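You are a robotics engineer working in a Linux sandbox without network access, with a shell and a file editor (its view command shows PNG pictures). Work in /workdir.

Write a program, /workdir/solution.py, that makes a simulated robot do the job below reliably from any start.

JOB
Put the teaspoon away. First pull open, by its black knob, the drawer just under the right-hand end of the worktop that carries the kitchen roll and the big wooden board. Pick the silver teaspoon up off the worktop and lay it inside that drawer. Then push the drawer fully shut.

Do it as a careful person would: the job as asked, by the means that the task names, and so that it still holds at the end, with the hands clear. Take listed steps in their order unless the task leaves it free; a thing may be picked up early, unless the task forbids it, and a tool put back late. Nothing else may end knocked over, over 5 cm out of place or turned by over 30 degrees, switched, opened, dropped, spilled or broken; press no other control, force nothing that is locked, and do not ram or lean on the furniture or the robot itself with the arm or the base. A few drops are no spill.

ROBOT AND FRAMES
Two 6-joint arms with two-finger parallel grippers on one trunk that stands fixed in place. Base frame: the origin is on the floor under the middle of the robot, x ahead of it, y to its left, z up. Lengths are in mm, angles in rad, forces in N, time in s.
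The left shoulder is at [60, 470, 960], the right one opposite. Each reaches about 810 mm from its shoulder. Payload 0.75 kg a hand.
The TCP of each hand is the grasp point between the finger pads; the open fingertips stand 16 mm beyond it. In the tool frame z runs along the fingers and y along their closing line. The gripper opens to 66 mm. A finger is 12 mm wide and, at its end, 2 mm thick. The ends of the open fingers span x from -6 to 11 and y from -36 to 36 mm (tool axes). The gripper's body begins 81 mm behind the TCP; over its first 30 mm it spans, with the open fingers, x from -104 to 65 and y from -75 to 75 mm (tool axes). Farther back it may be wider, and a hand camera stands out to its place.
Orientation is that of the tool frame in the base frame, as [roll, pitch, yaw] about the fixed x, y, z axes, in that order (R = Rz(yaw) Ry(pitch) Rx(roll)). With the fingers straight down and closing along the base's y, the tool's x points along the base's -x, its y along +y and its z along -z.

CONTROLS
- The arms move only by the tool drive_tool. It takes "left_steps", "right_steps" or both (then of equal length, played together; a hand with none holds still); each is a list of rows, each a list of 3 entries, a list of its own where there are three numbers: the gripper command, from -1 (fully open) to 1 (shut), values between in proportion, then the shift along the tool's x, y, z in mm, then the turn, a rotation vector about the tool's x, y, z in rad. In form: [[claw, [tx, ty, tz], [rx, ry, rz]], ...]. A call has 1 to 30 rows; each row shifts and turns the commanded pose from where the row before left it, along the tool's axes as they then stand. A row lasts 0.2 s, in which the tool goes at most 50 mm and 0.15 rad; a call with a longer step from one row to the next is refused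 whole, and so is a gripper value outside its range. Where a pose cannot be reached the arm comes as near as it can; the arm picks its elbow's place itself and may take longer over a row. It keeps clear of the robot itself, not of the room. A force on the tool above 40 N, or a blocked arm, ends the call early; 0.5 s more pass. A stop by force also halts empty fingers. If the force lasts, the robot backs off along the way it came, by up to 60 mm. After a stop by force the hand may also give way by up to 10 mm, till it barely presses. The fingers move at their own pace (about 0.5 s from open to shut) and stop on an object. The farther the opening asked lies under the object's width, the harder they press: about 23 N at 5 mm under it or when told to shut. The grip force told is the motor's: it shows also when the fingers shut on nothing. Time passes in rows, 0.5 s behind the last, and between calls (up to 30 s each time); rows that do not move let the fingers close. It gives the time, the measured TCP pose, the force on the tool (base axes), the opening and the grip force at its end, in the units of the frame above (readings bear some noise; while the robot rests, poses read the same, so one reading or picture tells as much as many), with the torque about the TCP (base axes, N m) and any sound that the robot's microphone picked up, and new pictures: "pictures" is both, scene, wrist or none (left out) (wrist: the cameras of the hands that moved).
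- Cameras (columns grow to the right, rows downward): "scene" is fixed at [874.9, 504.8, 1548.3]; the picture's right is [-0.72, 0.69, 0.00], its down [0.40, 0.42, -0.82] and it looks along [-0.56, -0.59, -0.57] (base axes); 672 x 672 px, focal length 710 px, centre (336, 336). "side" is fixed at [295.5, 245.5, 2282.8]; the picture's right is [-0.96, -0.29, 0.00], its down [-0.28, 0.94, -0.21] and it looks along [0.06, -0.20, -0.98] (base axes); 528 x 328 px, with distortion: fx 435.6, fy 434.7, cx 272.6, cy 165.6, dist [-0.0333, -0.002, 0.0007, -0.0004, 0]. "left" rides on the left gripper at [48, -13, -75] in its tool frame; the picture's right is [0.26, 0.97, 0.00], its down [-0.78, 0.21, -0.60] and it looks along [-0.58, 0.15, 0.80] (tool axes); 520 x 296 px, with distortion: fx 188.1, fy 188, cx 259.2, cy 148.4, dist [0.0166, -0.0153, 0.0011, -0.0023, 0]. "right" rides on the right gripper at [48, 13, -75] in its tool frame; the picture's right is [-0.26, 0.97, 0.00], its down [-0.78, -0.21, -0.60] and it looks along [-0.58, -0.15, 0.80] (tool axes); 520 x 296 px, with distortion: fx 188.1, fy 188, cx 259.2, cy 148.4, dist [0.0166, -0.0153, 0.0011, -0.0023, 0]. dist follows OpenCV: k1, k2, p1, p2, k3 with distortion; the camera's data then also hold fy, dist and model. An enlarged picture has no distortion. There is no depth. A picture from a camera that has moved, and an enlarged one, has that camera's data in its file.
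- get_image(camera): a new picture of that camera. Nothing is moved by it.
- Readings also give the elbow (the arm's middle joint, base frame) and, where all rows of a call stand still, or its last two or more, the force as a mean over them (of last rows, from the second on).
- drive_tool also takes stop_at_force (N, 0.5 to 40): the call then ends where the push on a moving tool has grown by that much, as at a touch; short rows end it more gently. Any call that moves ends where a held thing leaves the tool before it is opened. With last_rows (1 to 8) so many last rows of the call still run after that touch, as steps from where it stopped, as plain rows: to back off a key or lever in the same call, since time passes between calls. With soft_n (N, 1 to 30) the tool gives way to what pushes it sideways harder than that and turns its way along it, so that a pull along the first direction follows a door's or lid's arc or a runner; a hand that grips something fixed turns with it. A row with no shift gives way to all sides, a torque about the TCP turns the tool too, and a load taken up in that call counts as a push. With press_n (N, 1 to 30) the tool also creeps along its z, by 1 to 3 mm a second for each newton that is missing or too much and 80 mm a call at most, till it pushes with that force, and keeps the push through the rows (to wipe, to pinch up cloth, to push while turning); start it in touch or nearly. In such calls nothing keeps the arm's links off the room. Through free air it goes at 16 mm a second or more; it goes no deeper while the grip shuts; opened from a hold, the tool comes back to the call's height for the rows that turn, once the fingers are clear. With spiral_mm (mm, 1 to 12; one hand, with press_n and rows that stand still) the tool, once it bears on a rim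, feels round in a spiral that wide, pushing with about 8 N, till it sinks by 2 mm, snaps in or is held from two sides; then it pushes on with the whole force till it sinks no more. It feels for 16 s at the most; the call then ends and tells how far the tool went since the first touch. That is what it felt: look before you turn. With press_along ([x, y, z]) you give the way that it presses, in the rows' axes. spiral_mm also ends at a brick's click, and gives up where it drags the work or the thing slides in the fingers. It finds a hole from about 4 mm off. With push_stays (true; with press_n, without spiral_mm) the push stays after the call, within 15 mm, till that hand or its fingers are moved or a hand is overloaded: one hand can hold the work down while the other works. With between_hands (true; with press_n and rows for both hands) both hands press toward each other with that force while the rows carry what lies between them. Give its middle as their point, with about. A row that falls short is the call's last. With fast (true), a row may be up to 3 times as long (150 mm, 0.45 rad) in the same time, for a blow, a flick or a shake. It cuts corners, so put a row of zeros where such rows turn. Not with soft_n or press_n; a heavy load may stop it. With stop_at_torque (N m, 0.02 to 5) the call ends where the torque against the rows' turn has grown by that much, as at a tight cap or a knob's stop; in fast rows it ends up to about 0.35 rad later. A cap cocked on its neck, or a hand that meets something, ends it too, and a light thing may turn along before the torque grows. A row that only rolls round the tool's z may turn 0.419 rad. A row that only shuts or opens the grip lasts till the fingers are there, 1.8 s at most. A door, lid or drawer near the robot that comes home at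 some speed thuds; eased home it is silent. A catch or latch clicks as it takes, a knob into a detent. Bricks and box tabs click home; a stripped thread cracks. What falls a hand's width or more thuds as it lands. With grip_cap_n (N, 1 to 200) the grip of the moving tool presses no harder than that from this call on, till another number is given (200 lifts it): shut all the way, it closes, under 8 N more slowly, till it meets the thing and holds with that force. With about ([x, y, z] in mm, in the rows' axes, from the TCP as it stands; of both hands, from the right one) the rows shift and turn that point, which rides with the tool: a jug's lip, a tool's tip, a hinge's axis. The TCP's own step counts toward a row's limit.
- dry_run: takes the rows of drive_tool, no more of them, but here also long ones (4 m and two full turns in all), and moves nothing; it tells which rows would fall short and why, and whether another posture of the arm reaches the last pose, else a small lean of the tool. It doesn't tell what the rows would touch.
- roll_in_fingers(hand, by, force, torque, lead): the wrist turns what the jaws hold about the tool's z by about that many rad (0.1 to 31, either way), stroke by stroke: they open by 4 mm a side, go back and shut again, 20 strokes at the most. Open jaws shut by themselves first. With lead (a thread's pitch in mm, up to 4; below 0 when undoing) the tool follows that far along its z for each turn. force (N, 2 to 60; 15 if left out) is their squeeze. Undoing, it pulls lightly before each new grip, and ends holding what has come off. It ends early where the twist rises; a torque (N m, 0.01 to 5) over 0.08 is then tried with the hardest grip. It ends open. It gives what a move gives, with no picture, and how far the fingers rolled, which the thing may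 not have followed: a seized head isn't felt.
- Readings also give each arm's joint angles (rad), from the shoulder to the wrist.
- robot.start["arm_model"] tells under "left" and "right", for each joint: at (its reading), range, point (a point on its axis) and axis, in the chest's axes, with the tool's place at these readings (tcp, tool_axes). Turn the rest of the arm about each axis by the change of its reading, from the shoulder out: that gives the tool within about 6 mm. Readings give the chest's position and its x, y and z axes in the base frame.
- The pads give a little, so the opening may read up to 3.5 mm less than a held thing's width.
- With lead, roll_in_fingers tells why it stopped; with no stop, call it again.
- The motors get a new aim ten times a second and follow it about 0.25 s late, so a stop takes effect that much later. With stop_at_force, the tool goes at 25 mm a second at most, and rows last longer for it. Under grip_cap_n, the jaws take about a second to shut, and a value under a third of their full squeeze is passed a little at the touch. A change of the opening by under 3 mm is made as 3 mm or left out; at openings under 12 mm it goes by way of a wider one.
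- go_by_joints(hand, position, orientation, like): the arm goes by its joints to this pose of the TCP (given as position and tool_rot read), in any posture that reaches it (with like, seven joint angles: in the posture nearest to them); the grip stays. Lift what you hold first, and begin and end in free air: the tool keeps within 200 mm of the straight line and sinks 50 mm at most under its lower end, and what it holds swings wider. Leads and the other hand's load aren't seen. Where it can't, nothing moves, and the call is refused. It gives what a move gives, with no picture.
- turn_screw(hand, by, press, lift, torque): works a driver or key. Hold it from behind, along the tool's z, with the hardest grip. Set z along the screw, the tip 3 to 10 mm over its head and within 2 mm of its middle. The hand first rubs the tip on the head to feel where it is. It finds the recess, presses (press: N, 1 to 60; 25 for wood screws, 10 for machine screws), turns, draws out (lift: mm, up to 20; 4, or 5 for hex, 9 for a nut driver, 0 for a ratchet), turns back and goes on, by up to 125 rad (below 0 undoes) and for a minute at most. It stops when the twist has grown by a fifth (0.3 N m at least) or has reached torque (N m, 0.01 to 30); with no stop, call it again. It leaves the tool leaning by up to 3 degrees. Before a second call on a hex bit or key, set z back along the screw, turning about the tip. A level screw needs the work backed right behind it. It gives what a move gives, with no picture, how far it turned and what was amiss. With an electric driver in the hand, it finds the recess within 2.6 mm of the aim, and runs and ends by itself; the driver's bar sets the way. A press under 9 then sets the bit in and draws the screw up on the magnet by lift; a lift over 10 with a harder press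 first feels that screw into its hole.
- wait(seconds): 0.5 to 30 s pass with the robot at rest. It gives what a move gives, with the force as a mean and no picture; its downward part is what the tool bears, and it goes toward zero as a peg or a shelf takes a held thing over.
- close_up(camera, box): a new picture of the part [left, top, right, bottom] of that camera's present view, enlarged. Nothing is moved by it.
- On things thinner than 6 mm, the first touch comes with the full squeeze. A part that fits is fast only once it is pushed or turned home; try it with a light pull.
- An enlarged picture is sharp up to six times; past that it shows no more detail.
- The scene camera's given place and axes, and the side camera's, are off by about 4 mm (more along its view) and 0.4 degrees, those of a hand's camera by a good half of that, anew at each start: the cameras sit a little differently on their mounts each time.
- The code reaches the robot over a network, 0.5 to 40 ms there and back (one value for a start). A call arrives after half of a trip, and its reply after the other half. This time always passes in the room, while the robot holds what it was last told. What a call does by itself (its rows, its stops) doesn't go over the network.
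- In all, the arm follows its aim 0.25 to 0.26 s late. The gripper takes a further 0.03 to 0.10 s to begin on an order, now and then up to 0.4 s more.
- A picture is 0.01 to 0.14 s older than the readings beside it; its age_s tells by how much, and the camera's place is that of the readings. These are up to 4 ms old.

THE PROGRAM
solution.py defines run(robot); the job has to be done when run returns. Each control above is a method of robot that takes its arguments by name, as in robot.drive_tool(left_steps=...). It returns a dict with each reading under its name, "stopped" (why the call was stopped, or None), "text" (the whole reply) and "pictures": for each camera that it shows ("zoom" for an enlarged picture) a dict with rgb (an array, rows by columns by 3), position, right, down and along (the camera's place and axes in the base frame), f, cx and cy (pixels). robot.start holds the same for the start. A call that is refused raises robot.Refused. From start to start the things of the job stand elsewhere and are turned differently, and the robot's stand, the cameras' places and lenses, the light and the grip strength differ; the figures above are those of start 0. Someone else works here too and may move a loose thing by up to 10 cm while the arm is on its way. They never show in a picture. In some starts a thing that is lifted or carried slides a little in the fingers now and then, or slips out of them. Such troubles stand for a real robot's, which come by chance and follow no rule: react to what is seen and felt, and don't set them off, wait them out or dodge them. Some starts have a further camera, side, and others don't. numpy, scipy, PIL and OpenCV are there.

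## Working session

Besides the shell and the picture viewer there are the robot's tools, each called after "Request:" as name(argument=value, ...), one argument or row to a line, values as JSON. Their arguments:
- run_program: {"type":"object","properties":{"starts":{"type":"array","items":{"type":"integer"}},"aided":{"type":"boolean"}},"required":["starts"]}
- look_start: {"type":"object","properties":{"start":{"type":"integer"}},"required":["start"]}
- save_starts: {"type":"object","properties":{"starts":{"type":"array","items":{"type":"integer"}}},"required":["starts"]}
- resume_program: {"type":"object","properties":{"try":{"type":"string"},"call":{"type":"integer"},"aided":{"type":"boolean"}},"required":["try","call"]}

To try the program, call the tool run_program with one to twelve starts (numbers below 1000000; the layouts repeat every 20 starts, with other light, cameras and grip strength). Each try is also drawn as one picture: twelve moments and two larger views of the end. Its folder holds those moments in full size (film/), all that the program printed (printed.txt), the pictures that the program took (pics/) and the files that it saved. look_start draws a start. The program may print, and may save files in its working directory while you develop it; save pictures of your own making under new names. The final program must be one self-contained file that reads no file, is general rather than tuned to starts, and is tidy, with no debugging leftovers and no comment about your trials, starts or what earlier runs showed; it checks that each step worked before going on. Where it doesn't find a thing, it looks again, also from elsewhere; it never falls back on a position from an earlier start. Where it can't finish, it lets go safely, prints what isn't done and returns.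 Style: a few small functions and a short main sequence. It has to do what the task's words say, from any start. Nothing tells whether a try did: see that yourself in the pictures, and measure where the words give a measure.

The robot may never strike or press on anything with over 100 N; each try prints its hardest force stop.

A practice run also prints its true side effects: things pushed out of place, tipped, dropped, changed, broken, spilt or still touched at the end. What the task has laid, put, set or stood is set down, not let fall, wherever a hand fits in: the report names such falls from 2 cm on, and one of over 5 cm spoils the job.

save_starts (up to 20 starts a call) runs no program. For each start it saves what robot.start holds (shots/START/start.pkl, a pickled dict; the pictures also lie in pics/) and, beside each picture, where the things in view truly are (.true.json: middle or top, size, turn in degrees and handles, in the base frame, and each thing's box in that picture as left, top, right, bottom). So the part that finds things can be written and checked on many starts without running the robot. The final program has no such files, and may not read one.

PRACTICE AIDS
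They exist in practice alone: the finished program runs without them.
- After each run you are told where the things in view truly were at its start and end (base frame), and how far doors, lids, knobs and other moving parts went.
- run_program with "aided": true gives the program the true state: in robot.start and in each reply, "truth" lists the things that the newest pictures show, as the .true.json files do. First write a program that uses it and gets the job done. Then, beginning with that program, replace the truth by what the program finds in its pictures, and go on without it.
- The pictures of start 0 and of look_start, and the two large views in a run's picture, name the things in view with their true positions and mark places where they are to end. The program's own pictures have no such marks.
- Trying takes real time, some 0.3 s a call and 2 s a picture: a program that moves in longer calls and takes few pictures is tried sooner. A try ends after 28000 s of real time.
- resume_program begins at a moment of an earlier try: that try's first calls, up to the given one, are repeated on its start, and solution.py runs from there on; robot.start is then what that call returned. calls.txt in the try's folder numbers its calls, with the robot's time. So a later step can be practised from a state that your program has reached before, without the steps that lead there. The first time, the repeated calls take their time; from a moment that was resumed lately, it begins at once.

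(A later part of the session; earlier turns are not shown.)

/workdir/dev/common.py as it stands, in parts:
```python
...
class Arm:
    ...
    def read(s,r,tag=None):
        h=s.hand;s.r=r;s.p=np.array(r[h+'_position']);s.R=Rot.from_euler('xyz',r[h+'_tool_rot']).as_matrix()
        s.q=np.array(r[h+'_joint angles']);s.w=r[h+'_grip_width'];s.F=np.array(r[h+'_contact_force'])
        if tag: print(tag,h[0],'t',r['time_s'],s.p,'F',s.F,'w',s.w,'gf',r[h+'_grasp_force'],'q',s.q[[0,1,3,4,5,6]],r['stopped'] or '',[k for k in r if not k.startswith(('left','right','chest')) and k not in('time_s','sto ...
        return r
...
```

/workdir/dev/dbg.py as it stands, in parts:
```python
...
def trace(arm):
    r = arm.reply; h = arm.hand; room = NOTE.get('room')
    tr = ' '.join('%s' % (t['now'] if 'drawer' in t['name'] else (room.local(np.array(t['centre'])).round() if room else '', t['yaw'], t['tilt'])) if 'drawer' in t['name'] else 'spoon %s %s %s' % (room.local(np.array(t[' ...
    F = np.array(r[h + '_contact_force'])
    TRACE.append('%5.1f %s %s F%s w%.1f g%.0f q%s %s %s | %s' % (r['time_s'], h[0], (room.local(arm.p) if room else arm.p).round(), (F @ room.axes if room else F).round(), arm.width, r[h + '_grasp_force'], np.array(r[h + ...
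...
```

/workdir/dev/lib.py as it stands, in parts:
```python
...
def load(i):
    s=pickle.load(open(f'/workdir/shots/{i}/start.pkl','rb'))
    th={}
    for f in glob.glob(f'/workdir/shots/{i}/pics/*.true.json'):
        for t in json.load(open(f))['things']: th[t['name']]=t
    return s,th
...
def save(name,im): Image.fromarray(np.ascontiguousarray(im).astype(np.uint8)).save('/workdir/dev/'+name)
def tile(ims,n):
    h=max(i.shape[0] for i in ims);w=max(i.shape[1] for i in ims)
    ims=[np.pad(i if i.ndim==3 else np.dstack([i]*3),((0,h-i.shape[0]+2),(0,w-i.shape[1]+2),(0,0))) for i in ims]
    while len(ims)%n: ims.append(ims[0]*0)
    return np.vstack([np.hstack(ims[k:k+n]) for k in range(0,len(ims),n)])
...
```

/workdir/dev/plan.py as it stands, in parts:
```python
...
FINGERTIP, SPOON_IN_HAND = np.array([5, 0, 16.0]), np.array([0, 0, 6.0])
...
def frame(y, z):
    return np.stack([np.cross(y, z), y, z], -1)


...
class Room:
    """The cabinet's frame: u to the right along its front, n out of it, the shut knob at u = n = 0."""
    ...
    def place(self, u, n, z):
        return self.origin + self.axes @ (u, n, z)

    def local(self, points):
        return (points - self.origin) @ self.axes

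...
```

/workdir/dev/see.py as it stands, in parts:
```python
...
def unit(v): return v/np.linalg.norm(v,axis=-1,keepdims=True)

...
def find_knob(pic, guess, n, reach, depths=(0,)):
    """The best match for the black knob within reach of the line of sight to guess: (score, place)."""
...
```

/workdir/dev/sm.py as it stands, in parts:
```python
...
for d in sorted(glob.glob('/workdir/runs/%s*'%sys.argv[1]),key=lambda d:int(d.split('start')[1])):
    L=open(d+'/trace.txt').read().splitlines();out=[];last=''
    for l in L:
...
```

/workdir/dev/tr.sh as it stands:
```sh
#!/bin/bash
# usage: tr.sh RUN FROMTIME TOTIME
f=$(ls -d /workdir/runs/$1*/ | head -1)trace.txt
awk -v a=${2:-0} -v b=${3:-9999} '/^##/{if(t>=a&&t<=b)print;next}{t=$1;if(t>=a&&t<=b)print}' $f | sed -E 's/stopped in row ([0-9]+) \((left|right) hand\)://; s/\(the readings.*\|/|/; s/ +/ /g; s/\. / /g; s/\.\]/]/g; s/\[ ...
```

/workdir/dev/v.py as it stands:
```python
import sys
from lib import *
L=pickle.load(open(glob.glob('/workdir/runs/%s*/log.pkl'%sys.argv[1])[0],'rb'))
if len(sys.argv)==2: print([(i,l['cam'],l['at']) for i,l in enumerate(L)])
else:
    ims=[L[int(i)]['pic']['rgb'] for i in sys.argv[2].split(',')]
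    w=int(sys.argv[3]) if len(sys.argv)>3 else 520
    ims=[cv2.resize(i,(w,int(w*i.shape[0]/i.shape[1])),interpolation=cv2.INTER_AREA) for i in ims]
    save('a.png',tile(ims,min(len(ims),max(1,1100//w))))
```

```bash
cd /workdir/dev; python3 sm.py 032 | cut -c1-1500
```

```text
032_start5 sk 0.46 [2.8 -2.1/0.0 | left 0->213 slack 16 [-6 27] | hk 42 35 | !F 53 N | hk 32 | !F 58 N | hk 33 | !F 68 N | hk 32 | !F 66 N | !F 76 N | !F 49 N | w47.5 [0.8 -2 28.7] | lean -0.20 -0.0/0.0 | tug 16 12.5/13.4 | hk 41 39 30 | !F 55 N | hk 26 | !F 50 N | hk 30 | !F 49 N | !F 50 N | !F 40 N | w2.2 [-18.2 12 22.9] | !F 68 N | sk 0.46 [-0.1 1.4/1.2 | left 1->213 slack 19 [-6 30] | hk 40 36 | !F 50 N | hk 34 | !F 59 N | hk 34 | !F 52 N | hk 36 | !F 86 N | !F 41 N | w35.9 [8.2 0.4 16.1] | lean 0.00 0.5/0.1 | tug 16 13.2/13.8 | hk 37 38 | !F 47 N | hk 32 | !F 69 N | hk 31 | !F 58 N | hk 33 | !F 52 N | !F 48 N | !F 40 N | w0.0 [-19.1 2.2 26.5] | sk 0.46 [0.1 -0/0.0 | left -0->213 slack 16 [-6 27] | hk 42 38 | !F 40 N | hk 32 | !F 50 N | hk 33 | !F 54 N | hk 33 | !F 56 N | !F 53 N | !F 40 N | w44.7 [5.8 -0.9 24.9] | lean -0.20 0.4/0.1 | tug 16 13.2/13.9 | hk 36 39 31 | !F 49 N | hk 31 | !F 57 N | hk 31 | !F 57 N | !F 58 N | !F 40 N | w42.9 [-18.5 4.9 40.6] | lean -0.20 -0.8/-0.0 | tug 22 18.3/0.6 | hk 41 33 | !F 57 N | hk 31 | !F 54 N | hk 31 | !F 67 N | hk 29 | !F 59 N | !F 53 N | !F 40 N | w43.6 [-11.3 1.5 37.5] | lean -0.20 -0.0/-0.0 | tug 28 24.3/25.1 | pull 211.0/212.9 | sk 0.40 [-0.6 212.3/213.3 | left 212->274 slack 24 [33 15] | hk 16 | sk 0.41 [-0 211.7/213.3 | left 212->274 slack 24 [33 15] | hk 21 31 39 46 47 | w26.4 [-0.1 2 7 ] | pull 266.5/236.2 | sk 0.17 [31.8 242.1/236.5 | others [] | scene spoon 0.80 [601 -214 910] 284.0 beaker [215 -142] | grasp right along

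032_start6 sk 0.35 [0.2 2.1/0.0 | right 0->190 slack 14 [-42 21] | hk 16 | sk 0.35 [0 0/0.0 | right 0->190 slack 14 [-42 21] | hk 16 | sk 0.35 [0 0/0.0 | right 0->190 slack 14 [-42 21] | hk 16 | sk 0.35 [0 0/0.0 | right 0->190 slack 14 [-42 21] | hk 16 | sk 0.35 [0 0/0.0 | right 0->190 slack 14 [-42 21] | hk 15 | sk 0.35 [0 0/0.0 | right 0->190 slack 14 [-42 21] | hk 16 | sk 0.35 [0 0/0.0 

032_start7 sk 0.39 [-4.1 -2.3/0.0 | right 0->285 slack 21 [-24 21] | hk 46 40 48 | w28.1 [1.9 0.6 5.8] | lean -0.20 12.8/12.8 | tug 16 49.9/47.7 | pull 283.1/281.1 | sk 0.29 [0.9 283.2/281.1 | others [] | scene spoon 0.56 [676 -252 910] 172.0 beaker [217.32 -112.82] | grasp right along 0 slack 31 [30 -30 0 -1 -30] | hs 0.63 | hs 0.62 | down [3.1 -2.9 22.5] F[-16 -3 16.] w31.3 [-33 -47 917.] 170.0 0 | lay u 80 turn -10 slack 34 | h 55 in 40 turned 2 slack 24 rot 1.1 | touch [-0.3 2.7 3.3] F[ 7 2 10.] w2.0 [ 81 127 747.] -116.0 92 | left 283->157 slack 21 [12 27] | sk 0.52 [0.9 156.7/155.9 | right 157->0 slack 21 [-21 21] | sk 0.39 [0 0/0.0 

032_start8 sk 0.49 [1.9 -1.1/0.0 | left 0->210 slack 21 [15 18] | hk 26 40 39 39 | !F 40 N | w27.5 [1.3 2.3 7.6] | lean 0.00 -0.1/0.2 | tug 16 14.1/14.7 | hk 30 39 33 36 37 | !F 40 N | w27.5 [1.8 1.2 8.2] | lean 0.00 -0.2/0.2 | tug 22 20.7/21.3 | pull 209.4/211.6 | sk 0.57 [0.2 212.5/212.2 | left 212->270 slack 26 [33 15] | hk 25 49 47 47 46 | w27.2 [-2.5 2 9 ] | pull 262.5/261.6 | sk 0.64 [0.7 262.3/262.1 | others [] | scene spoon 0.73 [515 -226 910] 116.0 beaker [184.29 -195.71] | grasp right along 0 slack 28 [0 -45 0 -0 0] | hs 0.71 | hs 0.59 | down [1.2 0.3 20.7] F[-0 0 8.] w32.0 [114 -92 917.] 114.0 0 | lay u 80 turn 180 slack 35 | h 55 in 0 turned 2 slack 39 rot 1.2 | touch [0.5 2.1 1 ] F[ 2 -0 3.] w3.2 [ 95 119 744.] 43.0 6 | left 262->0 slack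 21 [6 24] | sk 0.49 [0 0/0.0 

032_start9 sk 0.33 [0.3 1.1/0.0 | right 0->158 slack 9 [-45 21] | hk 29 41 42 40 42 | w27.0 [-1.4 -2.6 10 ] | !F 40 N | lean -0.12 20.9/20.8 | follow 54.4/54.0 | pull 149.8/149.8 | sk 0.36 [-1.1 149.4/149.8 | left 149->285 slack 31 [33 15] | hk 41 40 48 | w26.7 [-4.8 -0.2 5 ] | pull 278.4/273.0 | sk 0.39 [-2.4 273.7/273.8 | others [] | scene spoon 0.57 [645 -101 910] 220.0 beaker [246.13 -193 ] | grasp right along 0 slack 28 [36 0 0 -6 -36] | hs 0.70 | hs 0.62 | down [2.1 0.8 16.4] F[-12 -3 16.] w31.8 [ 6 -31 917.] -140.0 0 | lay u 60 turn 0 slack 37 | h 55 in 0 turned 2 slack 23 rot 0.1 | touch [-0.6 -3 -0.1] F[ 6 -0 7.] w5.7 [ 68 126 743.] -131.0 7 | left 274->61 slack 20 [0 27] | sk 0.35 [-0.4 67.4/67.3 | right 67->0 slack 22 [-33 15] | sk 0.33 [0 0/0.0 

032_start10 sk 0.47 [3.7 0.3/0.0 | left 0->220 slack 22 [12 18] | hk 35 30 34 36 36 | w28.9 [4.8 4.5 16.3] | lean 0.00 0.0/0.1 | tug 16 12.3/11.4 | hk 31 29 28 32 35 | w29.3 [7.3 1.7 11.6] | lean 0.00 -0.2/-0.0 | tug 22 17.8/17.2 | hk 31 33 27 32 35 | w29.6 [0.3 3.2 1.3] | lean 0.00 0.0/0.2 | tug 28 24.0/23.8 | pull 219.0/219.0 | sk 0.47 [0.4 219.5/219.5 | left 219->283 slack 23 [33 15] | hk 46 36 47 48 | w27.0 [-1.1 2.1 9.6] | pull 275.8/275.7 | sk 0.52 [0.9 275.9/276.1 | others [] | scene spoon 0.83 [549 -164 910] 284.0 beaker [156.36 -193.55] | grasp right along 0 slack 28 [9 0 0 -9 -3] | hs 0.47 | hs 0.51 | !F 40 N | down [-5 3.2 35.7] F[-8 -1 9.] w32.3 [ 72 -70 917.] -75.0 0 | lay u 80 turn 0 slack 33 | h 55 in 0 turned 2 slack 32 rot 1.0 | touch [0.2 0.4 3.2] F[-3 -0 7.] w1.5 [101 133 746.] -145.0 86 | left 276->0 slack 20 [6 27] | sk 0.48 [0 0/0.1 

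032_start11 sk 0.47 [-0.4 1/0.0 | right 0->158 slack 25 [-36 15] | hk 41 35 44 | w26.1 [-0 1.2 5.3] | lean -0.14 29.2/28.8 | pull 161.7/161.3 | sk 0.49 [0 161.7/161.3 | left 162->285 slack 31 [33 15] | hk 38 42 45 | w25.9 [-1.8 -0.3 4.8] | pull 278.5/272.4 | sk 0.57 [0.6 273.5/273.3 | others [] | scene spoon 0.48 [579 -246 910] 196.0 beaker [157.21 -193.32] | grasp right along 0 slack 27 [9 -30 0 -3 -8] | hs 0.65 | hs 0.47 | down [2.9 -0.9 24.5] F[-11 -2 15.] w31.8 [ 94 -65 917.] -165.0 0 | lay u 80 turn 0 slack 42 | h 55 in 0 turned 2 slack 24 rot 0.5 | touch [-1 -0.2 1.9] F[-6 1 7.] w5.6 [ 97 121 744.] -133.0 18 | left 274->91 slack 23 [21 24] | sk 0.48 [0.3 86.3/86.5 | right 86->0 slack 21 [-24 21] | sk 0.47 [0 0/0.0 

032_start12 sk 0.47 [-4.9 1/0.0 | right 0->139 slack 21 [-24 21] | hk 35 39 41 | w27.4 [6.7 -1 9.8] | lean -0.20 24.0/23.7 | pull 135.5/134.8 | sk 0.53 [-0.7 136/134.8 | left 136->249 slack 21 [33 15] | hk 43 43 48 | w26.9 [-2.1 2.4 5.2] | pull 241.4/234.9 | sk 0.51 [-1.1 237.2/235.2 | others [] | scene spoon 0.71 [631 -217 910] 320.0 beaker [220.47 -137.06] | grasp right along 0 slack 29 [21 -30 0 12 17] | hs 0.75 | hs 0.09 | others [] | scene spoon 0.69 [545 -211 910] 320.0 beaker [220.47 -137.06] | grasp right along -12 slack 28 [3 -15 0 2 2] | hs 0.73 | hs 0.72 | down [-0.5 -2.7 19.6] F[-21 -5 8.] w32.2 [ 50 -59 917.] -41.0 13 | lay u 80 turn 180 slack 24 | h 55 in 0 turned 2 slack 50 rot 1.5 | touch [-0.3 -0.9 -0.7] F[10 -1 10.] w1.7 [ 75 106 748.] 39.0 88 | left 237->79 slack 22 [33 15] | sk 0.51 [-0.4 72.7/71.8 | left 73->57 slack 22 [30 18] | sk 0.50 [-0.5 50.1/49.6 | right 50->0 slack 21 [-18 24] | sk 0.47 [-0.7 0.6/0.0 
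```

```bash
cd /workdir/dev; ./tr.sh 032_start5 8 50 | sed 's/ spoon.*//'; echo; ./tr.sh 032_start6 8 24 | sed 's/ spoon.*//'
```

```text
 10.1 l [-183 594 1107] F[-0 1 -1] w66.0 g0 q[0.07 -0.5 1.89 0 1.77 -0 ] | 0.0
 12.9 l [0 115 1161] F[-3 21 -9] w66.0 g0 q[0.94 0.36 1.08 -0.38 0.67 -2.94] | 0.0
 16.5 l [9 68 813] F[-1 15 8] w53.9 g0 q[0.94 0.92 1.35 -2.31 0.3 -0.92] | 0.0
 17.2 l [7 74 806] F[2 -12 -3] w53.9 g0 q[0.94 0.92 1.38 -2.36 0.32 -0.86] | 0.0
## hand knob 0.42 [-47.8 -10.9 783.3] tool [10.1 -49.3 89.9]
 20.1 l [-49 18 796] F[3 13 12] w53.9 g0 q[0.83 1.1 1.02 -2.09 0.16 -1.21] | 0.0
## hand knob 0.35 [-39.5 -24.1 774.8] tool [2.7 13.5 45.6]
 21.6 l [-47 2 787] F[2 12 6] w54.1 g0 q[0.84 1.19 0.87 -1.7 0.16 -1.58] STOP the force on the tool passed its limit at 53 N | -0.0
## hand knob 0.32 [-38.9 -25.2 769.4] tool [-1.3 12.6 31.4]
 22.7 l [-47 2 787] F[2 14 7] w54.1 g1 q[0.84 1.19 0.87 -1.64 0.17 -1.62] STOP the force on the tool passed its limit at 58 N | -0.0
## hand knob 0.33 [-39.1 -21.3 772.7] tool [-0.4 11.2 26.2]
 23.8 l [-46 2 786] F[2 14 6] w54.3 g1 q[0.84 1.19 0.86 -1.55 0.18 -1.7 ] STOP the force on the tool passed its limit at 68 N | -0.0
## hand knob 0.32 [-39.1 -22 770.7] tool [-1.4 11.3 27.2]
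 24.9 l [-46 2 786] F[1 14 7] w54.3 g0 q[0.85 1.19 0.85 -1.49 0.19 -1.75] STOP the force on the tool passed its limit at 66 N | -0.0
 25.9 l [-46 2 785] F[1 13 6] w55.0 g2 q[0.85 1.2 0.84 -1.42 0.2 -1.83] STOP the force on the tool passed its limit at 76 N | -0.0
 26.7 l [-34 3 783] F[1 1 5] w47.5 g0 q[0.86 1.2 0.85 -1.42 0.19 -1.81] STOP the force on the tool passed its limit at 49 N | 0.0
## held 47.5 tool [0.8 -2 28.7]
 28.2 l [-40 3 784] F[-1 6 4] w27.3 g26 q[0.85 1.2 0.84 -1.37 0.19 -1.86] | 0.0
## lean -0.20 -0.0
 29.1 l [-41 16 785] F[-0 -17 -7] w27.3 g25 q[0.86 1.14 0.97 -1.76 0.2 -1.47] | 13.4
## tug 16 12.5
 30.1 l [-41 18 783] F[0 -8 -7] w54.3 g0 q[0.86 1.13 0.98 -1.75 0.2 -1.48] | 14.0
 31.0 l [-34 32 768] F[-1 -18 -16] w54.3 g0 q[0.85 1.11 1.08 -2.29 0.2 -1 ] | 14.0
## hand knob 0.41 [-41.9 4.4 787.1] tool [28.3 -11.4 15.7]
 32.3 l [-40 31 790] F[-3 -18 -14] w54.3 g0 q[0.84 1.07 1.11 -2.33 0.19 -0.95] | 14.0
## hand knob 0.39 [-40.7 -7.4 778.8] tool [8.3 0.9 39.1]
 33.9 l [-43 3 809] F[3 21 17] w54.1 g0 q[0.84 1.13 0.92 -1.85 0.15 -1.44] click | -0.0
## hand knob 0.30 [-39.6 -16.3 776.9] tool [-19.2 9.6 30.5]
 34.9 l [-43 2 808] F[1 14 6] w54.8 g1 q[0.84 1.14 0.92 -1.81 0.15 -1.47] STOP the force on the tool passed its limit at 55 N | -0.0
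## hand knob 0.26 [-37.7 -23 770.5] tool [-21.3 12.3 38.1]
 36.0 l [-42 2 808] F[2 10 4] w54.6 g1 q[0.84 1.14 0.91 -1.79 0.16 -1.47] STOP the force on the tool passed its limit at 50 N | -0.0
## hand knob 0.30 [-40.7 -11 781.9] tool [-17.5 6.4 22.7]
 37.2 l [-42 2 808] F[2 9 4] w54.6 g0 q[0.84 1.14 0.91 -1.73 0.16 -1.53] STOP the force on the tool passed its limit at 49 N | -0.0
 38.4 l [-42 2 808] F[1 9 5] w54.6 g0 q[0.85 1.14 0.9 -1.66 0.17 -1.59] STOP the force on the tool passed its limit at 50 N | -0.0
 39.4 l [-48 2 810] F[-1 7 2] w2.2 g0 q[0.84 1.14 0.91 -1.65 0.17 -1.57] STOP the force on the tool passed its limit at 40 N | -0.0
## held 2.2 tool [-18.2 12 22.9]
 40.2 l [-59 2 812] F[-0 6 6] w27.3 g0 q[0.83 1.13 0.91 -1.68 0.18 -1.57] STOP the force on the tool passed its limit at 68 N | -0.0
 41.7 l [-52 72 821] F[-0 -21 -9] w54.3 g0 q[0.84 0.88 1.4 -2.42 0.29 -0.78] | 1.2
 45.5 l [-52 117 1194] F[-1 3 -10] w54.3 g0 q[0.85 0.34 1.04 -0.32 0.67 -2.98] | 1.2
 48.4 l [-192 597 1107] F[-6 -8 7] w54.3 g0 q[0.03 -0.49 1.88 0 1.76 -0.01] | 1.2
 50.0 l [-254 746 1107] F[-9 -1 7] w54.3 g0 q[-0.79 -0.49 1.88 -0 1.77 0.01] | 1.2
## scene knob 0.46 [-0.1 1.4 785 ]
## stroke left 1->213 slack 19 [-6 30]

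 10.1 r [465 -38 1108] F[-1 -2 2] w66.1 g0 q[0.13 -0.5 1.89 0 1.77 -0.01] | 0.0
 12.1 r [83 63 1158] F[19 -5 -7] w66.1 g0 q[1.06 0.26 1.31 -1.15 1.16 -0.57] | 0.0
 15.6 r [36 62 814] F[16 -2 7] w53.9 g0 q[1.03 0.89 1.5 -1.67 0.97 0.36] | 0.0
 16.3 r [36 62 812] F[-6 0 3] w53.9 g0 q[1.03 0.89 1.5 -1.68 0.97 0.4 ] | 0.0
## hand knob 0.16 [8.4 -41.2 772.3] tool [44.8 20.8 102.7]
 17.2 r [37 62 812] F[-5 1 4] w53.9 g0 q[1.03 0.89 1.5 -1.68 0.97 0.4 ] | 0.0
 18.7 r [75 119 810] F[-15 5 -11] w53.9 g0 q[1.17 0.85 1.59 -1.58 1.07 0.41] | 0.0
 22.4 r [116 119 1190] F[1 -2 -9] w53.9 g0 q[1.21 0.21 1.3 -1.18 1.3 -0.55] | 0.0
```

```bash
cd /workdir/dev; python3 sm.py 032_start5 | cut -c1480-; ./tr.sh 032_start5 205 260 | grep -v '110[0-9]\]' | cut -c1-150| head -50; python3 v.py 032_start5 | cut -c1-200; python3 - <<'E'
from lib import *
A=pickle.load(open('/workdir/runs/032_start5/log.pkl','rb'));B=pickle.load(open('/workdir/runs/032_start6/log.pkl','rb'))
save('a.png',tile([A[2]['pic']['rgb'],A[3]['pic']['rgb'],A[4]['pic']['rgb'],B[2]['pic']['rgb']],2))
E
```

```text
] | grasp right along 0 slack 27 [15 30 0 11 -10] | hs 0.77 | hs 0.74 | down [-0.5 -1.5 22.2] F[20 8 0.] w31.7 [ 31 -122 917.] -77.0 0 | lay u 120 turn 180 slack 38 | h 80 in 80 turned 2 slack 22 rot 2.1 | !the held thing left the tool; the commanded pose is now the | touch [-0.6 -1.7 4.4] F[ 6 -1 9.] w0.0 [102 -62 917.] -69.0 13 | left 266->59 slack 21 [30 18] | sk 0.60 [0.3 65.5/66.0 | right 66->0 slack 21 [-21 24] | sk 0.47 [-0 0/0.0 

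## scene knob 0.17 [31.8 242.1 785 ]
## others []
## scene spoon 0.80 [601 -214 910] 284.0 beaker [215 -142]
## grasp right along 0 slack 27 lean,aside,skew,tilt,pitch [15 30 0 11 -10]
211.9 r [92 -119 1122] F[19 8 -11] w66.0 g0 q[0.37 0.49 0.72 0.14 1.52 1.69] | 236.5 spoon [31 -122 917] -77.0 0
213.4 r [65 -127 1005] F[27 11 -10] w66.0 g0 q[0.37 0.71 0.69 0.15 1.51 1.69] | 236.5 spoon [31 -122 917] -77.0 0
214.2 r [66 -126 992] F[-11 -5 6] w66.0 g0 q[0.37 0.71 0.73 0.15 1.48 1.69] | 236.5 spoon [31 -122 917] -77.0 0
## hand spoon 0.77 [617.8 -217.8 890 ] 284.0 tool [-12.6 10 105.6]
216.8 r [47 -135 939] F[22 8 -2] w66.0 g0 q[0.37 0.82 0.72 0.15 1.4 1.67] | 236.5 spoon [31 -122 917] -77.0 0
## hand spoon 0.74 [615.5 -214.9 892 ] 287.0 tool [-1.2 -1.2 48.3]
218.4 r [41 -137 933] F[-4 -3 6] w31.9 g0 q[0.37 0.83 0.72 0.15 1.36 1.67] | 236.5 spoon [31 -122 917] -77.0 0
219.3 r [40 -135 925] F[25 10 1] w31.9 g0 q[0.38 0.84 0.72 0.15 1.35 1.67] | 236.5 spoon [31 -122 917] -77.0 0
223.0 r [41 -135 925] F[20 8 0] w31.7 g0 q[0.38 0.84 0.72 0.15 1.36 1.68] | 236.5 spoon [31 -122 917] -77.0 0
## down [-0.5 -1.5 22.2]
223.8 r [40 -134 924] F[-4 -3 9] w4.2 g26 q[0.38 0.84 0.72 0.15 1.35 1.68] | 236.5 spoon [29 -122 917] -79.0 9
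224.5 r [40 -134 924] F[-3 -3 10] w4.2 g26 q[0.38 0.84 0.72 0.15 1.35 1.68] | 236.5 spoon [29 -122 917] -79.0 9
226.0 r [48 -131 924] F[3 1 -7] w4.4 g26 q[0.38 0.84 0.72 0.15 1.4 1.68] | 236.5 spoon [38 -119 918] -77.0 14
227.5 r [47 -134 964] F[21 10 -8] w4.4 g26 q[0.37 0.85 0.56 0.15 1.52 1.69] | 236.5 spoon [38 -122 958] -77.0 16
## lay u 120 turn 180 slack 38 | h 80 in 80 turned 2 slack 22 rot 2.1
229.5 r [120 -109 980] F[-21 -9 3] w5.7 g0 q[0.36 0.47 1.18 0.15 1.31 1.65] | 236.5 spoon [106 -90 966] -71.0 48
230.4 r [121 -109 981] F[-9 -4 4] w0.0 g20 q[0.36 0.47 1.19 0.15 1.31 1.65] STOP the held thing left the tool; the commanded pose is now the measured 
235.3 r [121 120 993] F[24 -2 -6] w0.0 g20 q[0.87 0.63 0.86 0.01 1.81 0.09] | 236.5 spoon [102 -62 917] -69.0 13
236.0 r [118 121 990] F[26 -3 -8] w0.0 g20 q[0.87 0.65 0.84 0.01 1.82 0.08] | 236.5 spoon [102 -62 917] -69.0 13
236.8 r [119 123 989] F[27 -2 -7] w0.0 g20 q[0.87 0.66 0.83 0.02 1.83 0.08] | 236.5 spoon [102 -62 917] -69.0 13
237.5 r [118 123 989] F[9 -0 -2] w0.0 g20 q[0.87 0.66 0.83 0.02 1.83 0.08] | 236.5 spoon [102 -62 917] -69.0 13
242.5 r [115 119 783] F[-4 1 5] w0.0 g20 q[0.86 0.83 1.22 0.02 1.25 0.08] | 236.5 spoon [102 -62 917] -69.0 13
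243.2 r [118 119 776] F[7 -1 3] w0.0 g20 q[0.86 0.84 1.22 0.02 1.25 0.08] | 236.5 spoon [102 -62 917] -69.0 13
246.9 r [118 120 756] F[7 -2 9] w0.0 g20 q[0.86 0.88 1.22 0.02 1.21 0.07] | 236.5 spoon [102 -62 917] -69.0 13
248.7 r [118 120 756] F[6 -1 9] w0.0 g20 q[0.86 0.88 1.22 0.02 1.21 0.07] | 236.5 spoon [102 -62 917] -69.0 13
## touch [-0.6 -1.7 4.4]
249.6 r [118 120 756] F[0 -1 7] w29.9 g0 q[0.86 0.88 1.22 0.02 1.21 0.07] | 236.5 spoon [102 -62 917] -69.0 13
251.6 r [127 120 782] F[-1 -0 -9] w29.9 g0 q[0.86 0.84 1.22 0.02 1.31 0.07] | 236.5 spoon [102 -62 917] -69.0 13
252.9 r [120 120 805] F[1 -0 -9] w29.9 g0 q[0.86 0.83 1.15 0.02 1.38 0.07] | 236.5 spoon [102 -62 917] -69.0 13
255.6 r [119 121 970] F[-2 0 -7] w29.9 g0 q[0.87 0.65 0.91 0.01 1.76 0.09] | 236.5 spoon [102 -62 917] -69.0 13
257.6 r [149 119 1131] F[-2 1 -8] w29.9 g0 q[0.87 0.31 0.91 0.01 1.75 0.09] | 236.5 spoon [102 -62 917] -69.0 13
[(0, 'scene', 7), (1, 'scene', 7), (2, 'left', 13), (3, 'left', 15), (4, 'left', 17), (5, 'left', 19), (6, 'left', 21), (7, 'left', 32), (8, 'left', 34), (9, 'left', 36), (10, 'left', 38), (11, 'left'
```

View /workdir/dev/a.png

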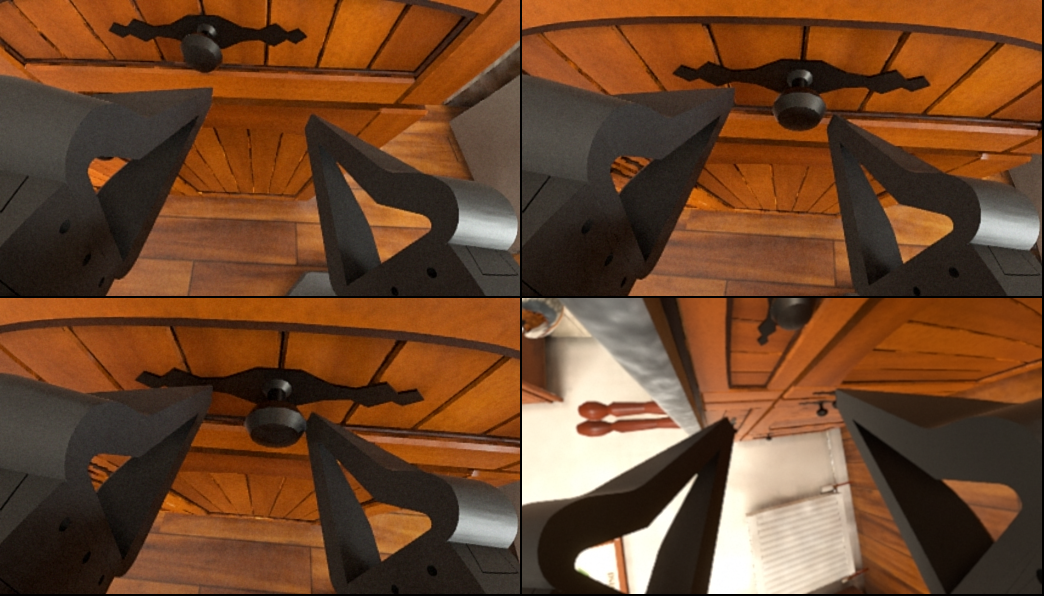

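```bash
cd /workdir/dev; ./tr.sh 032_start5 186 200 | sed 's/ spoon.*//' | head -16
cat > kd.py <<'E'
from lib import *
import lib,re
from plan import *
def sequences(pats):
    out=[]
    for pat in pats:
      for d in sorted(glob.glob('/workdir/runs/'+pat)):
        i=int(d.split('start')[1]);s,th=load(i%20);k,n,u=lib.frame(th)
        T=open(d+'/trace.txt').read().splitlines();L=pickle.load(open(d+'/log.pkl','rb'));cur=[]
        for e in L:
            if e['cam']=='scene' or not T[e['at']].startswith('## hand knob'): continue
            cur.append(e);nxt=[t for t in T[e['at']+1:] if t.startswith('##')]
            if nxt and nxt[0].startswith('## hand knob'): continue
            if nxt and nxt[0].startswith('## held'):
                j=T.index(nxt[0],e['at']);w=float(nxt[0].split()[2])
                out.append(dict(run=d.split('/')[-1],pics=cur,n=n,k=k,line=T[j-2],line2=T[j-1],est=[T[c['at']] for c in cur],w=w,pre=[T[c['at']-1] for c in cur]))
            cur=[]
    return out
E
cat > t26.py <<'E'
from kd import *
S=sequences(['029*','031*','032*'])
num=lambda s:np.array([float(x) for x in s.split()])
for q in S:
    tcp=num(re.search(r'\[(.*?)\]',q['line']).group(1));d=float(q['line'].split('|')[1].split()[0]);d0=float(q['pre'][0].split('|')[1].split()[0])
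    est=np.array([num(re.search(r'\[(.*?)\]',e).group(1)) for e in q['est']])
    print(q['run'][4:],q['pics'][0]['cam'][0],'d %.0f>%.0f'%(d0,d),'tcp',tcp-[0,d,0],'n',(est[:,1]-d0).round(),'u',est[:,0].round(),'z',(est[:,2]-785).round(),q['w'])
E
python3 t26.py
```

```text
189.6 l [-17 179 793] F[-2 19 9] w54.3 g0 q[0.62 0.87 1.78 2.23 0.98 1.58] | 186.6
## hand knob 0.31 [-23.7 166.3 792.7] tool [12.4 -3.5 7 ]
190.6 l [-21 179 792] F[4 11 8] w54.3 g0 q[0.61 0.87 1.78 2.21 0.98 1.6 ] | 186.3
## hand knob 0.39 [-31.1 169.4 793.9] tool [13.8 -3.4 1.9]
191.9 l [-38 182 791] F[1 3 1] w54.3 g0 q[0.56 0.87 1.77 2.15 0.98 1.63] | 186.3
## hand knob 0.46 [-29.2 168.4 794.6] tool [3.2 6.9 15 ]
192.7 l [-36 181 792] F[-4 -10 -8] w54.3 g0 q[0.57 0.87 1.77 2.17 0.98 1.62] | 186.3
## hand knob 0.47 [-29.2 168.4 794.6] tool [3.6 5 13.2]
193.5 l [-34 183 792] F[-4 -13 -13] w54.3 g0 q[0.58 0.87 1.78 2.18 0.98 1.61] | 186.3
194.7 l [-32 175 798] F[2 18 2] w54.3 g0 q[0.58 0.86 1.75 2.15 0.97 1.64] | 181.5
196.1 l [-34 174 795] F[-0 9 0] w26.4 g26 q[0.58 0.87 1.74 2.14 0.95 1.65] | 180.5
## held 26.4 tool [-0.1 2 7 ]
197.8 l [-35 229 793] F[-3 -17 -11] w26.2 g26 q[0.55 0.81 1.98 2.23 1.08 1.48] | 236.2
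## pull 266.5
198.8 l [-33 230 797] F[-2 -11 -12] w54.1 g0 q[0.55 0.8 1.98 2.23 1.09 1.48] | 236.5
start0 r d 0>-0 tcp [-25.  14. 792.] n [3. 3. 4. 6. 6.] u [-34. -30. -28. -28. -29.] z [3. 2. 2. 2. 3.] 26.0
start0 r d 0>-0 tcp [-21.  14. 786.] n [3. 3. 4. 5. 5.] u [-30. -30. -28. -28. -28.] z [3. 3. 2. 2. 2.] 26.2
start0 l d 147>143 tcp [-15.   -4.9 794. ] n [-18. -15. -12.] u [-11. -10. -11.] z [9. 7. 7.] 26.5
start1 r d 0>-0 tcp [-15.  16. 792.] n [5. 8. 8. 8. 8.] u [-21. -17. -18. -18. -19.] z [2. 3. 3. 3. 4.] 25.7
start1 l d 152>146 tcp [ -5.   12.4 784. ] n [-0.  2.  4.] u [ 4.  1. -0.] z [-4. -3. -2.] 26.6
start2 r d 0>-0 tcp [ 10.  13. 785.] n [-1.  2.  4.] u [ 9.  9. 10.] z [-3. -1. -1.] 27.7
start3 l d 0>-0 tcp [ 15.  -4. 785.] n [-20. -12. -11. -10.] u [34. 22. 22. 20.] z [-6. -2. -3. -2.] 26.3
start3 l d 13>-0 tcp [ 16.  -4. 787.] n [-12. -12. -15. -26. -24.] u [26. 23. 21. 22. 21.] z [-1. -2. -3. -3. -2.] 26.6
start3 l d 20>14 tcp [ 16.   -3.8 786. ] n [-10. -14. -11. -11. -12.] u [22. 26. 19. 21. 23.] z [-2. -2. -2. -2. -3.] 26.3
start10 l d 0>0 tcp [ 37.  -6. 782.] n [-26. -20. -18. -23. -23.] u [52. 36. 34. 38. 39.] z [-5. -1. -2. -3. -4.] 28.9
start10 l d 0>0 tcp [ 34.  -4. 779.] n [-32. -21. -19. -18. -18.] u [50. 34. 34. 34. 35.] z [-6. -3. -2. -2. -2.] 29.3
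start10 l d 18>0 tcp [ 36.   -2.1 782. ] n [-19. -20. -18. -19. -22.] u [38. 38. 34. 34. 38.] z [-2. -1. -2. -1. -3.] 29.6
start10 l d 220>219 tcp [ 33.   -2.4 784. ] n [ -7. -12. -10. -10.] u [48. 41. 40. 40.] z [ 0. -2. -2. -2.] 27.0
start11 r d 0>-0 tcp [ -6.  19. 781.] n [13. 14. 15.] u [-14. -11. -11.] z [-3. -2. -2.] 26.1
start11 l d 161>156 tcp [ -3.    8.3 788. ] n [-8. -2. -0.] u [ 4.  2. -0.] z [-1.  0.  0.] 25.9
start12 r d 0>-0 tcp [  0.   9. 779.] n [-8. -5. -4.] u [-1. -1. -2.] z [-4. -4. -4.] 27.4
start12 l d 135>130 tcp [  5.   15.7 784. ] n [3. 6. 7.] u [14.  9.  9.] z [-5. -3. -2.] 26.9
start5 l d 0>-0 tcp [-46.   2. 785.] n [-11. -24. -25. -21. -22.] u [-48. -40. -39. -39. -39.] z [ -2. -10. -16. -12. -14.] 47.5
start5 l d 14>-0 tcp [-42.   2. 808.] n [-10. -21. -30. -37. -25.] u [-42. -41. -40. -38. -41.] z [  2.  -6.  -8. -14.  -3.] 2.2
start5 l d 1>-0 tcp [-42.   3. 777.] n [-14. -20. -20. -18. -15.] u [-48. -40. -38. -37. -38.] z [ -5. -11. -14. -14. -11.] 35.9
start5 l d 14>-0 tcp [-37.   3. 804.] n [ -6. -23. -25. -25. -25.] u [-41. -40. -40. -40. -40.] z [  3. -10.  -8.  -8.  -8.] 0.0
start5 l d 0>-0 tcp [-47.   3. 780.] n [-13. -24. -24. -20. -21.] u [-49. -39. -38. -39. -39.] z [ -2.  -8. -13. -11. -13.] 44.7
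start5 l d 14>-0 tcp [-40.   2. 805.] n [-11. -22. -26. -28. -39.] u [-42. -41. -42. -42. -36.] z [  1.  -6.  -2.  -4. -16.] 42.9
start5 l d 0>-0 tcp [-40.   2. 795.] n [ -9. -23. -26. -24. -26.] u [-42. -40. -37. -38. -36.] z [  1. -12. -16. -15. -18.] 43.6
start5 l d 213>182 tcp [-32.   -6.5 798. ] n [-61. -47. -44. -45. -45.] u [ -8. -24. -31. -29. -29.] z [ 5.  8.  9. 10. 10.] 26.4
start7 r d 0>-0 tcp [-11.   8. 784.] n [1. 0. 2.] u [-15. -14. -13.] z [-1. -2. -1.] 28.1
start8 l d 0>-0 tcp [-12.  -7. 787.] n [-22. -15. -15. -14.] u [-17. -14. -10. -12.] z [0. 2. 1. 1.] 27.5
start8 l d 15>-0 tcp [-13.  -7. 786.] n [-14. -14. -19. -19. -30.] u [-14. -13.  -8. -12. -13.] z [ 3.  1. -1.  0.  0.] 27.5
start8 l d 212>212 tcp [-16.  -10.9 790. ] n [-29. -20. -18. -18. -18.] u [-10.  -9.  -8. -10. -10.] z [-2.  1.  2.  2.  2.] 27.2
start9 r d 0>-0 tcp [ -2.  -8. 793.] n [-23. -14. -13. -14. -14.] u [-10.  -6.  -4.  -6.  -6.] z [-2. -1. -2. -0. -0.] 27.0
start9 l d 150>146 tcp [ -2.    2.1 782. ] n [-8. -4. -4.] u [8. 3. 5.] z [-8. -6. -6.] 26.7
```

```bash
cd /workdir/dev; cat > t27.py <<'E'
from kd import *
import see,sys
from scipy.spatial.transform import Rotation
S=sequences(['029*','031*','032*'])
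num=lambda s:np.array([float(x) for x in s.split()])
CAM={'left':(np.array([48,-13,-75.]),np.array([[.26,.97,0],[-.78,.21,-.6],[-.58,.15,.8]])),'right':(np.array([48,13,-75.]),np.array([[-.26,.97,0],[-.78,-.21,-.6],[-.58,-.15,.8]]))}
def tool(e):
    c,A=CAM[e['cam']];p=e['pic'];R=np.c_[p['right'],p['down'],p['along']]@A;R=Rotation.from_matrix(R).as_matrix();return p['position']-R@c,R
def rolled(pic,axis,a):
    R=Rotation.from_rotvec(axis*a).as_matrix();return {**pic,**{k:R@np.array(pic[k]) for k in('right','down','along')}}
DATA=[]
for q in S:
    tcp=num(re.search(r'\[(.*?)\]',q['line']).group(1));d=float(q['line'].split('|')[1].split()[0])
    for j,(e,est,pre) in enumerate(zip(q['pics'],q['est'],q['pre'])):
        if j>2 or (q['run'].endswith('t5') and len([x for x in DATA if x['run']==q['run']])>5): break
        p,R=tool(e);room=Room(q['k'],q['n']);loc=num(re.search(r'\[(.*?)\]',pre).group(1));room.origin=room.origin+room.axes@((room.local(p)-loc)*(1,1,0))
        d0=float(pre.split('|')[1].split()[0])
        DATA.append(dict(run=q['run'],j=j,e=e,room=room,guess=room.place(*num(re.search(r'\[(.*?)\]',est).group(1))),true=tcp[1]+(R@FINGERTIP)@room.n+10.5-d+d0,R=R,p=p))
pickle.dump(DATA,open('kdata.pkl','wb'))
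for x in DATA:
    pic=x['e']['pic'];room=x['room'];g=x['guess'];out=[]
    for a in (0,-6,-3,3,6):
        sc,k=find_knob(rolled(pic,unit(g-pic['position']),np.radians(a)),g,room.n,10,np.arange(-28,29,4));out.append((sc,a,room.local(k)[1]-x['true']))
    print(x['run'][9:],x['e']['cam'][0],x['j'],'%.2f %d %5.1f'%out[0],'| %.2f %d %5.1f'%max(out))
E
time python3 t27.py | pr -3 -t -w 150
```

```text
0 r 0 0.48 0  -3.9 | 0.49 3  -3.3		  3 l 1 0.38 0	-2.0 | 0.43 -6	-3.6		    12 l 2 0.48 0  -3.4 | 0.51 -3  -3.2
0 r 1 0.37 0  -5.8 | 0.38 3  -5.7		  3 l 2 0.36 0	-1.0 | 0.44 -6	-2.5		    5 l 0 0.43 0  -9.9 | 0.56 3	 -6.6
0 r 2 0.45 0  -5.1 | 0.47 3  -4.9		  10 l 0 0.35 0 -14.1 | 0.46 -6	 -7.4		    5 l 1 0.37 0  -6.8 | 0.54 3	 -7.3
0 r 0 0.35 0  -7.3 | 0.35 0  -7.3		  10 l 1 0.30 0	 -8.2 | 0.37 -6 -11.3		    5 l 2 0.33 0 -17.9 | 0.49 3	 -5.9
0 r 1 0.42 0  -6.2 | 0.44 3  -6.0		  10 l 2 0.34 0	 -6.7 | 0.43 -6	 -8.8		    5 l 0 0.41 0  -5.3 | 0.56 3	 -5.0
0 r 2 0.44 0  -5.2 | 0.47 3  -5.1		  10 l 0 0.31 0 -22.5 | 0.33 -3 -13.2		    5 l 1 0.39 0 -16.9 | 0.57 3	 -4.1
0 l 0 0.26 0 -11.3 | 0.30 6  -7.8		  10 l 1 0.27 0 -11.0 | 0.46 -6 -10.0		    5 l 2 0.30 0 -20.1 | 0.42 3	 -8.6
0 l 1 0.47 0  -2.2 | 0.51 3  -1.8		  10 l 2 0.27 0	 -8.8 | 0.45 -6	 -8.1		    7 r 0 0.46 0  -1.5 | 0.46 0	 -1.5
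0 l 2 0.49 0  -2.3 | 0.51 3  -2.5		  10 l 0 0.32 0 -14.2 | 0.37 -6 -10.4		    7 r 1 0.40 0  -1.7 | 0.40 0	 -1.7
1 r 0 0.42 0  -6.5 | 0.44 3  -6.5		  10 l 1 0.34 0 -12.1 | 0.39 -6 -14.5		    7 r 2 0.47 0  -0.2 | 0.47 0	 -0.2
1 r 1 0.42 0  -4.1 | 0.42 3  -3.5		  10 l 2 0.26 0 -10.7 | 0.47 -6 -10.0		    8 l 0 0.27 0 -32.6 | 0.34 6 -11.2
1 r 2 0.46 0  -3.6 | 0.46 3  -3.4		  10 l 0 0.46 0	 -6.3 | 0.48 -3	 -7.9		    8 l 1 0.41 0  -1.8 | 0.46 3	 -2.4
1 l 0 0.42 0  -6.8 | 0.44 3  -7.0		  10 l 1 0.35 0	 -4.7 | 0.36 -3	 -7.0		    8 l 2 0.39 0   0.3 | 0.48 6	 -0.8
1 l 1 0.41 0  -4.1 | 0.43 3  -4.2		  10 l 2 0.47 0	 -3.2 | 0.49 -3	 -3.1		    8 l 0 0.30 0  -1.4 | 0.38 6	 -1.4
1 l 2 0.49 0  -2.6 | 0.51 3  -2.7		  11 r 0 0.40 0	 -0.2 | 0.40 0	-0.2		    8 l 1 0.39 0  -1.2 | 0.46 3	 -1.8
2 r 0 0.41 0  -8.4 | 0.41 0  -8.4		  11 r 1 0.35 0	  0.3 | 0.35 0	 0.3		    8 l 2 0.34 0  -6.2 | 0.45 6	 -1.8
2 r 1 0.49 0  -5.4 | 0.49 0  -5.4		  11 r 2 0.44 0	 -0.2 | 0.44 0	-0.2		    8 l 0 0.25 0 -13.0 | 0.27 6 -15.3
2 r 2 0.50 0  -3.4 | 0.50 0  -3.4		  11 l 0 0.38 0 -10.6 | 0.38 -3 -10.5		    8 l 1 0.49 0  -3.2 | 0.52 3	 -3.4
3 l 0 0.39 0  -6.3 | 0.47 -6  -5.6		  11 l 1 0.42 0	 -4.9 | 0.42 -3	 -5.2		    8 l 2 0.48 0  -2.7 | 0.51 3	 -2.8
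3 l 1 0.37 0  -2.5 | 0.41 -6  -3.9		  11 l 2 0.44 0	 -3.4 | 0.45 -3	 -3.3		    9 r 0 0.29 0 -10.6 | 0.32 -6 -12.5
3 l 2 0.40 0  -2.4 | 0.45 -6  -3.6		  12 r 0 0.35 0 -13.6 | 0.41 -3 -13.5		    9 r 1 0.41 0  -2.0 | 0.46 -3  -2.7
3 l 0 0.41 0  -2.3 | 0.44 -3  -2.3		  12 r 1 0.38 0	 -7.4 | 0.44 -3	 -7.5		    9 r 2 0.43 0  -1.4 | 0.47 -3  -2.1
3 l 1 0.38 0  -2.4 | 0.44 -6  -3.8		  12 r 2 0.40 0	 -6.1 | 0.47 -3	 -6.9		    9 l 0 0.41 0  -5.8 | 0.46 -3  -8.3
3 l 2 0.35 0  -2.1 | 0.43 -6  -3.2		  12 l 0 0.43 0	 -7.5 | 0.48 -3	 -7.4		    9 l 1 0.40 0  -0.8 | 0.42 -3  -2.9
3 l 0 0.43 0  -1.5 | 0.48 -6  -2.5		  12 l 1 0.42 0	 -3.9 | 0.45 -3	 -3.8		    9 l 2 0.50 0  -1.2 | 0.53 -3  -1.0
real	0m21.840s
user	0m21.885s
sys	0m0.124s
```

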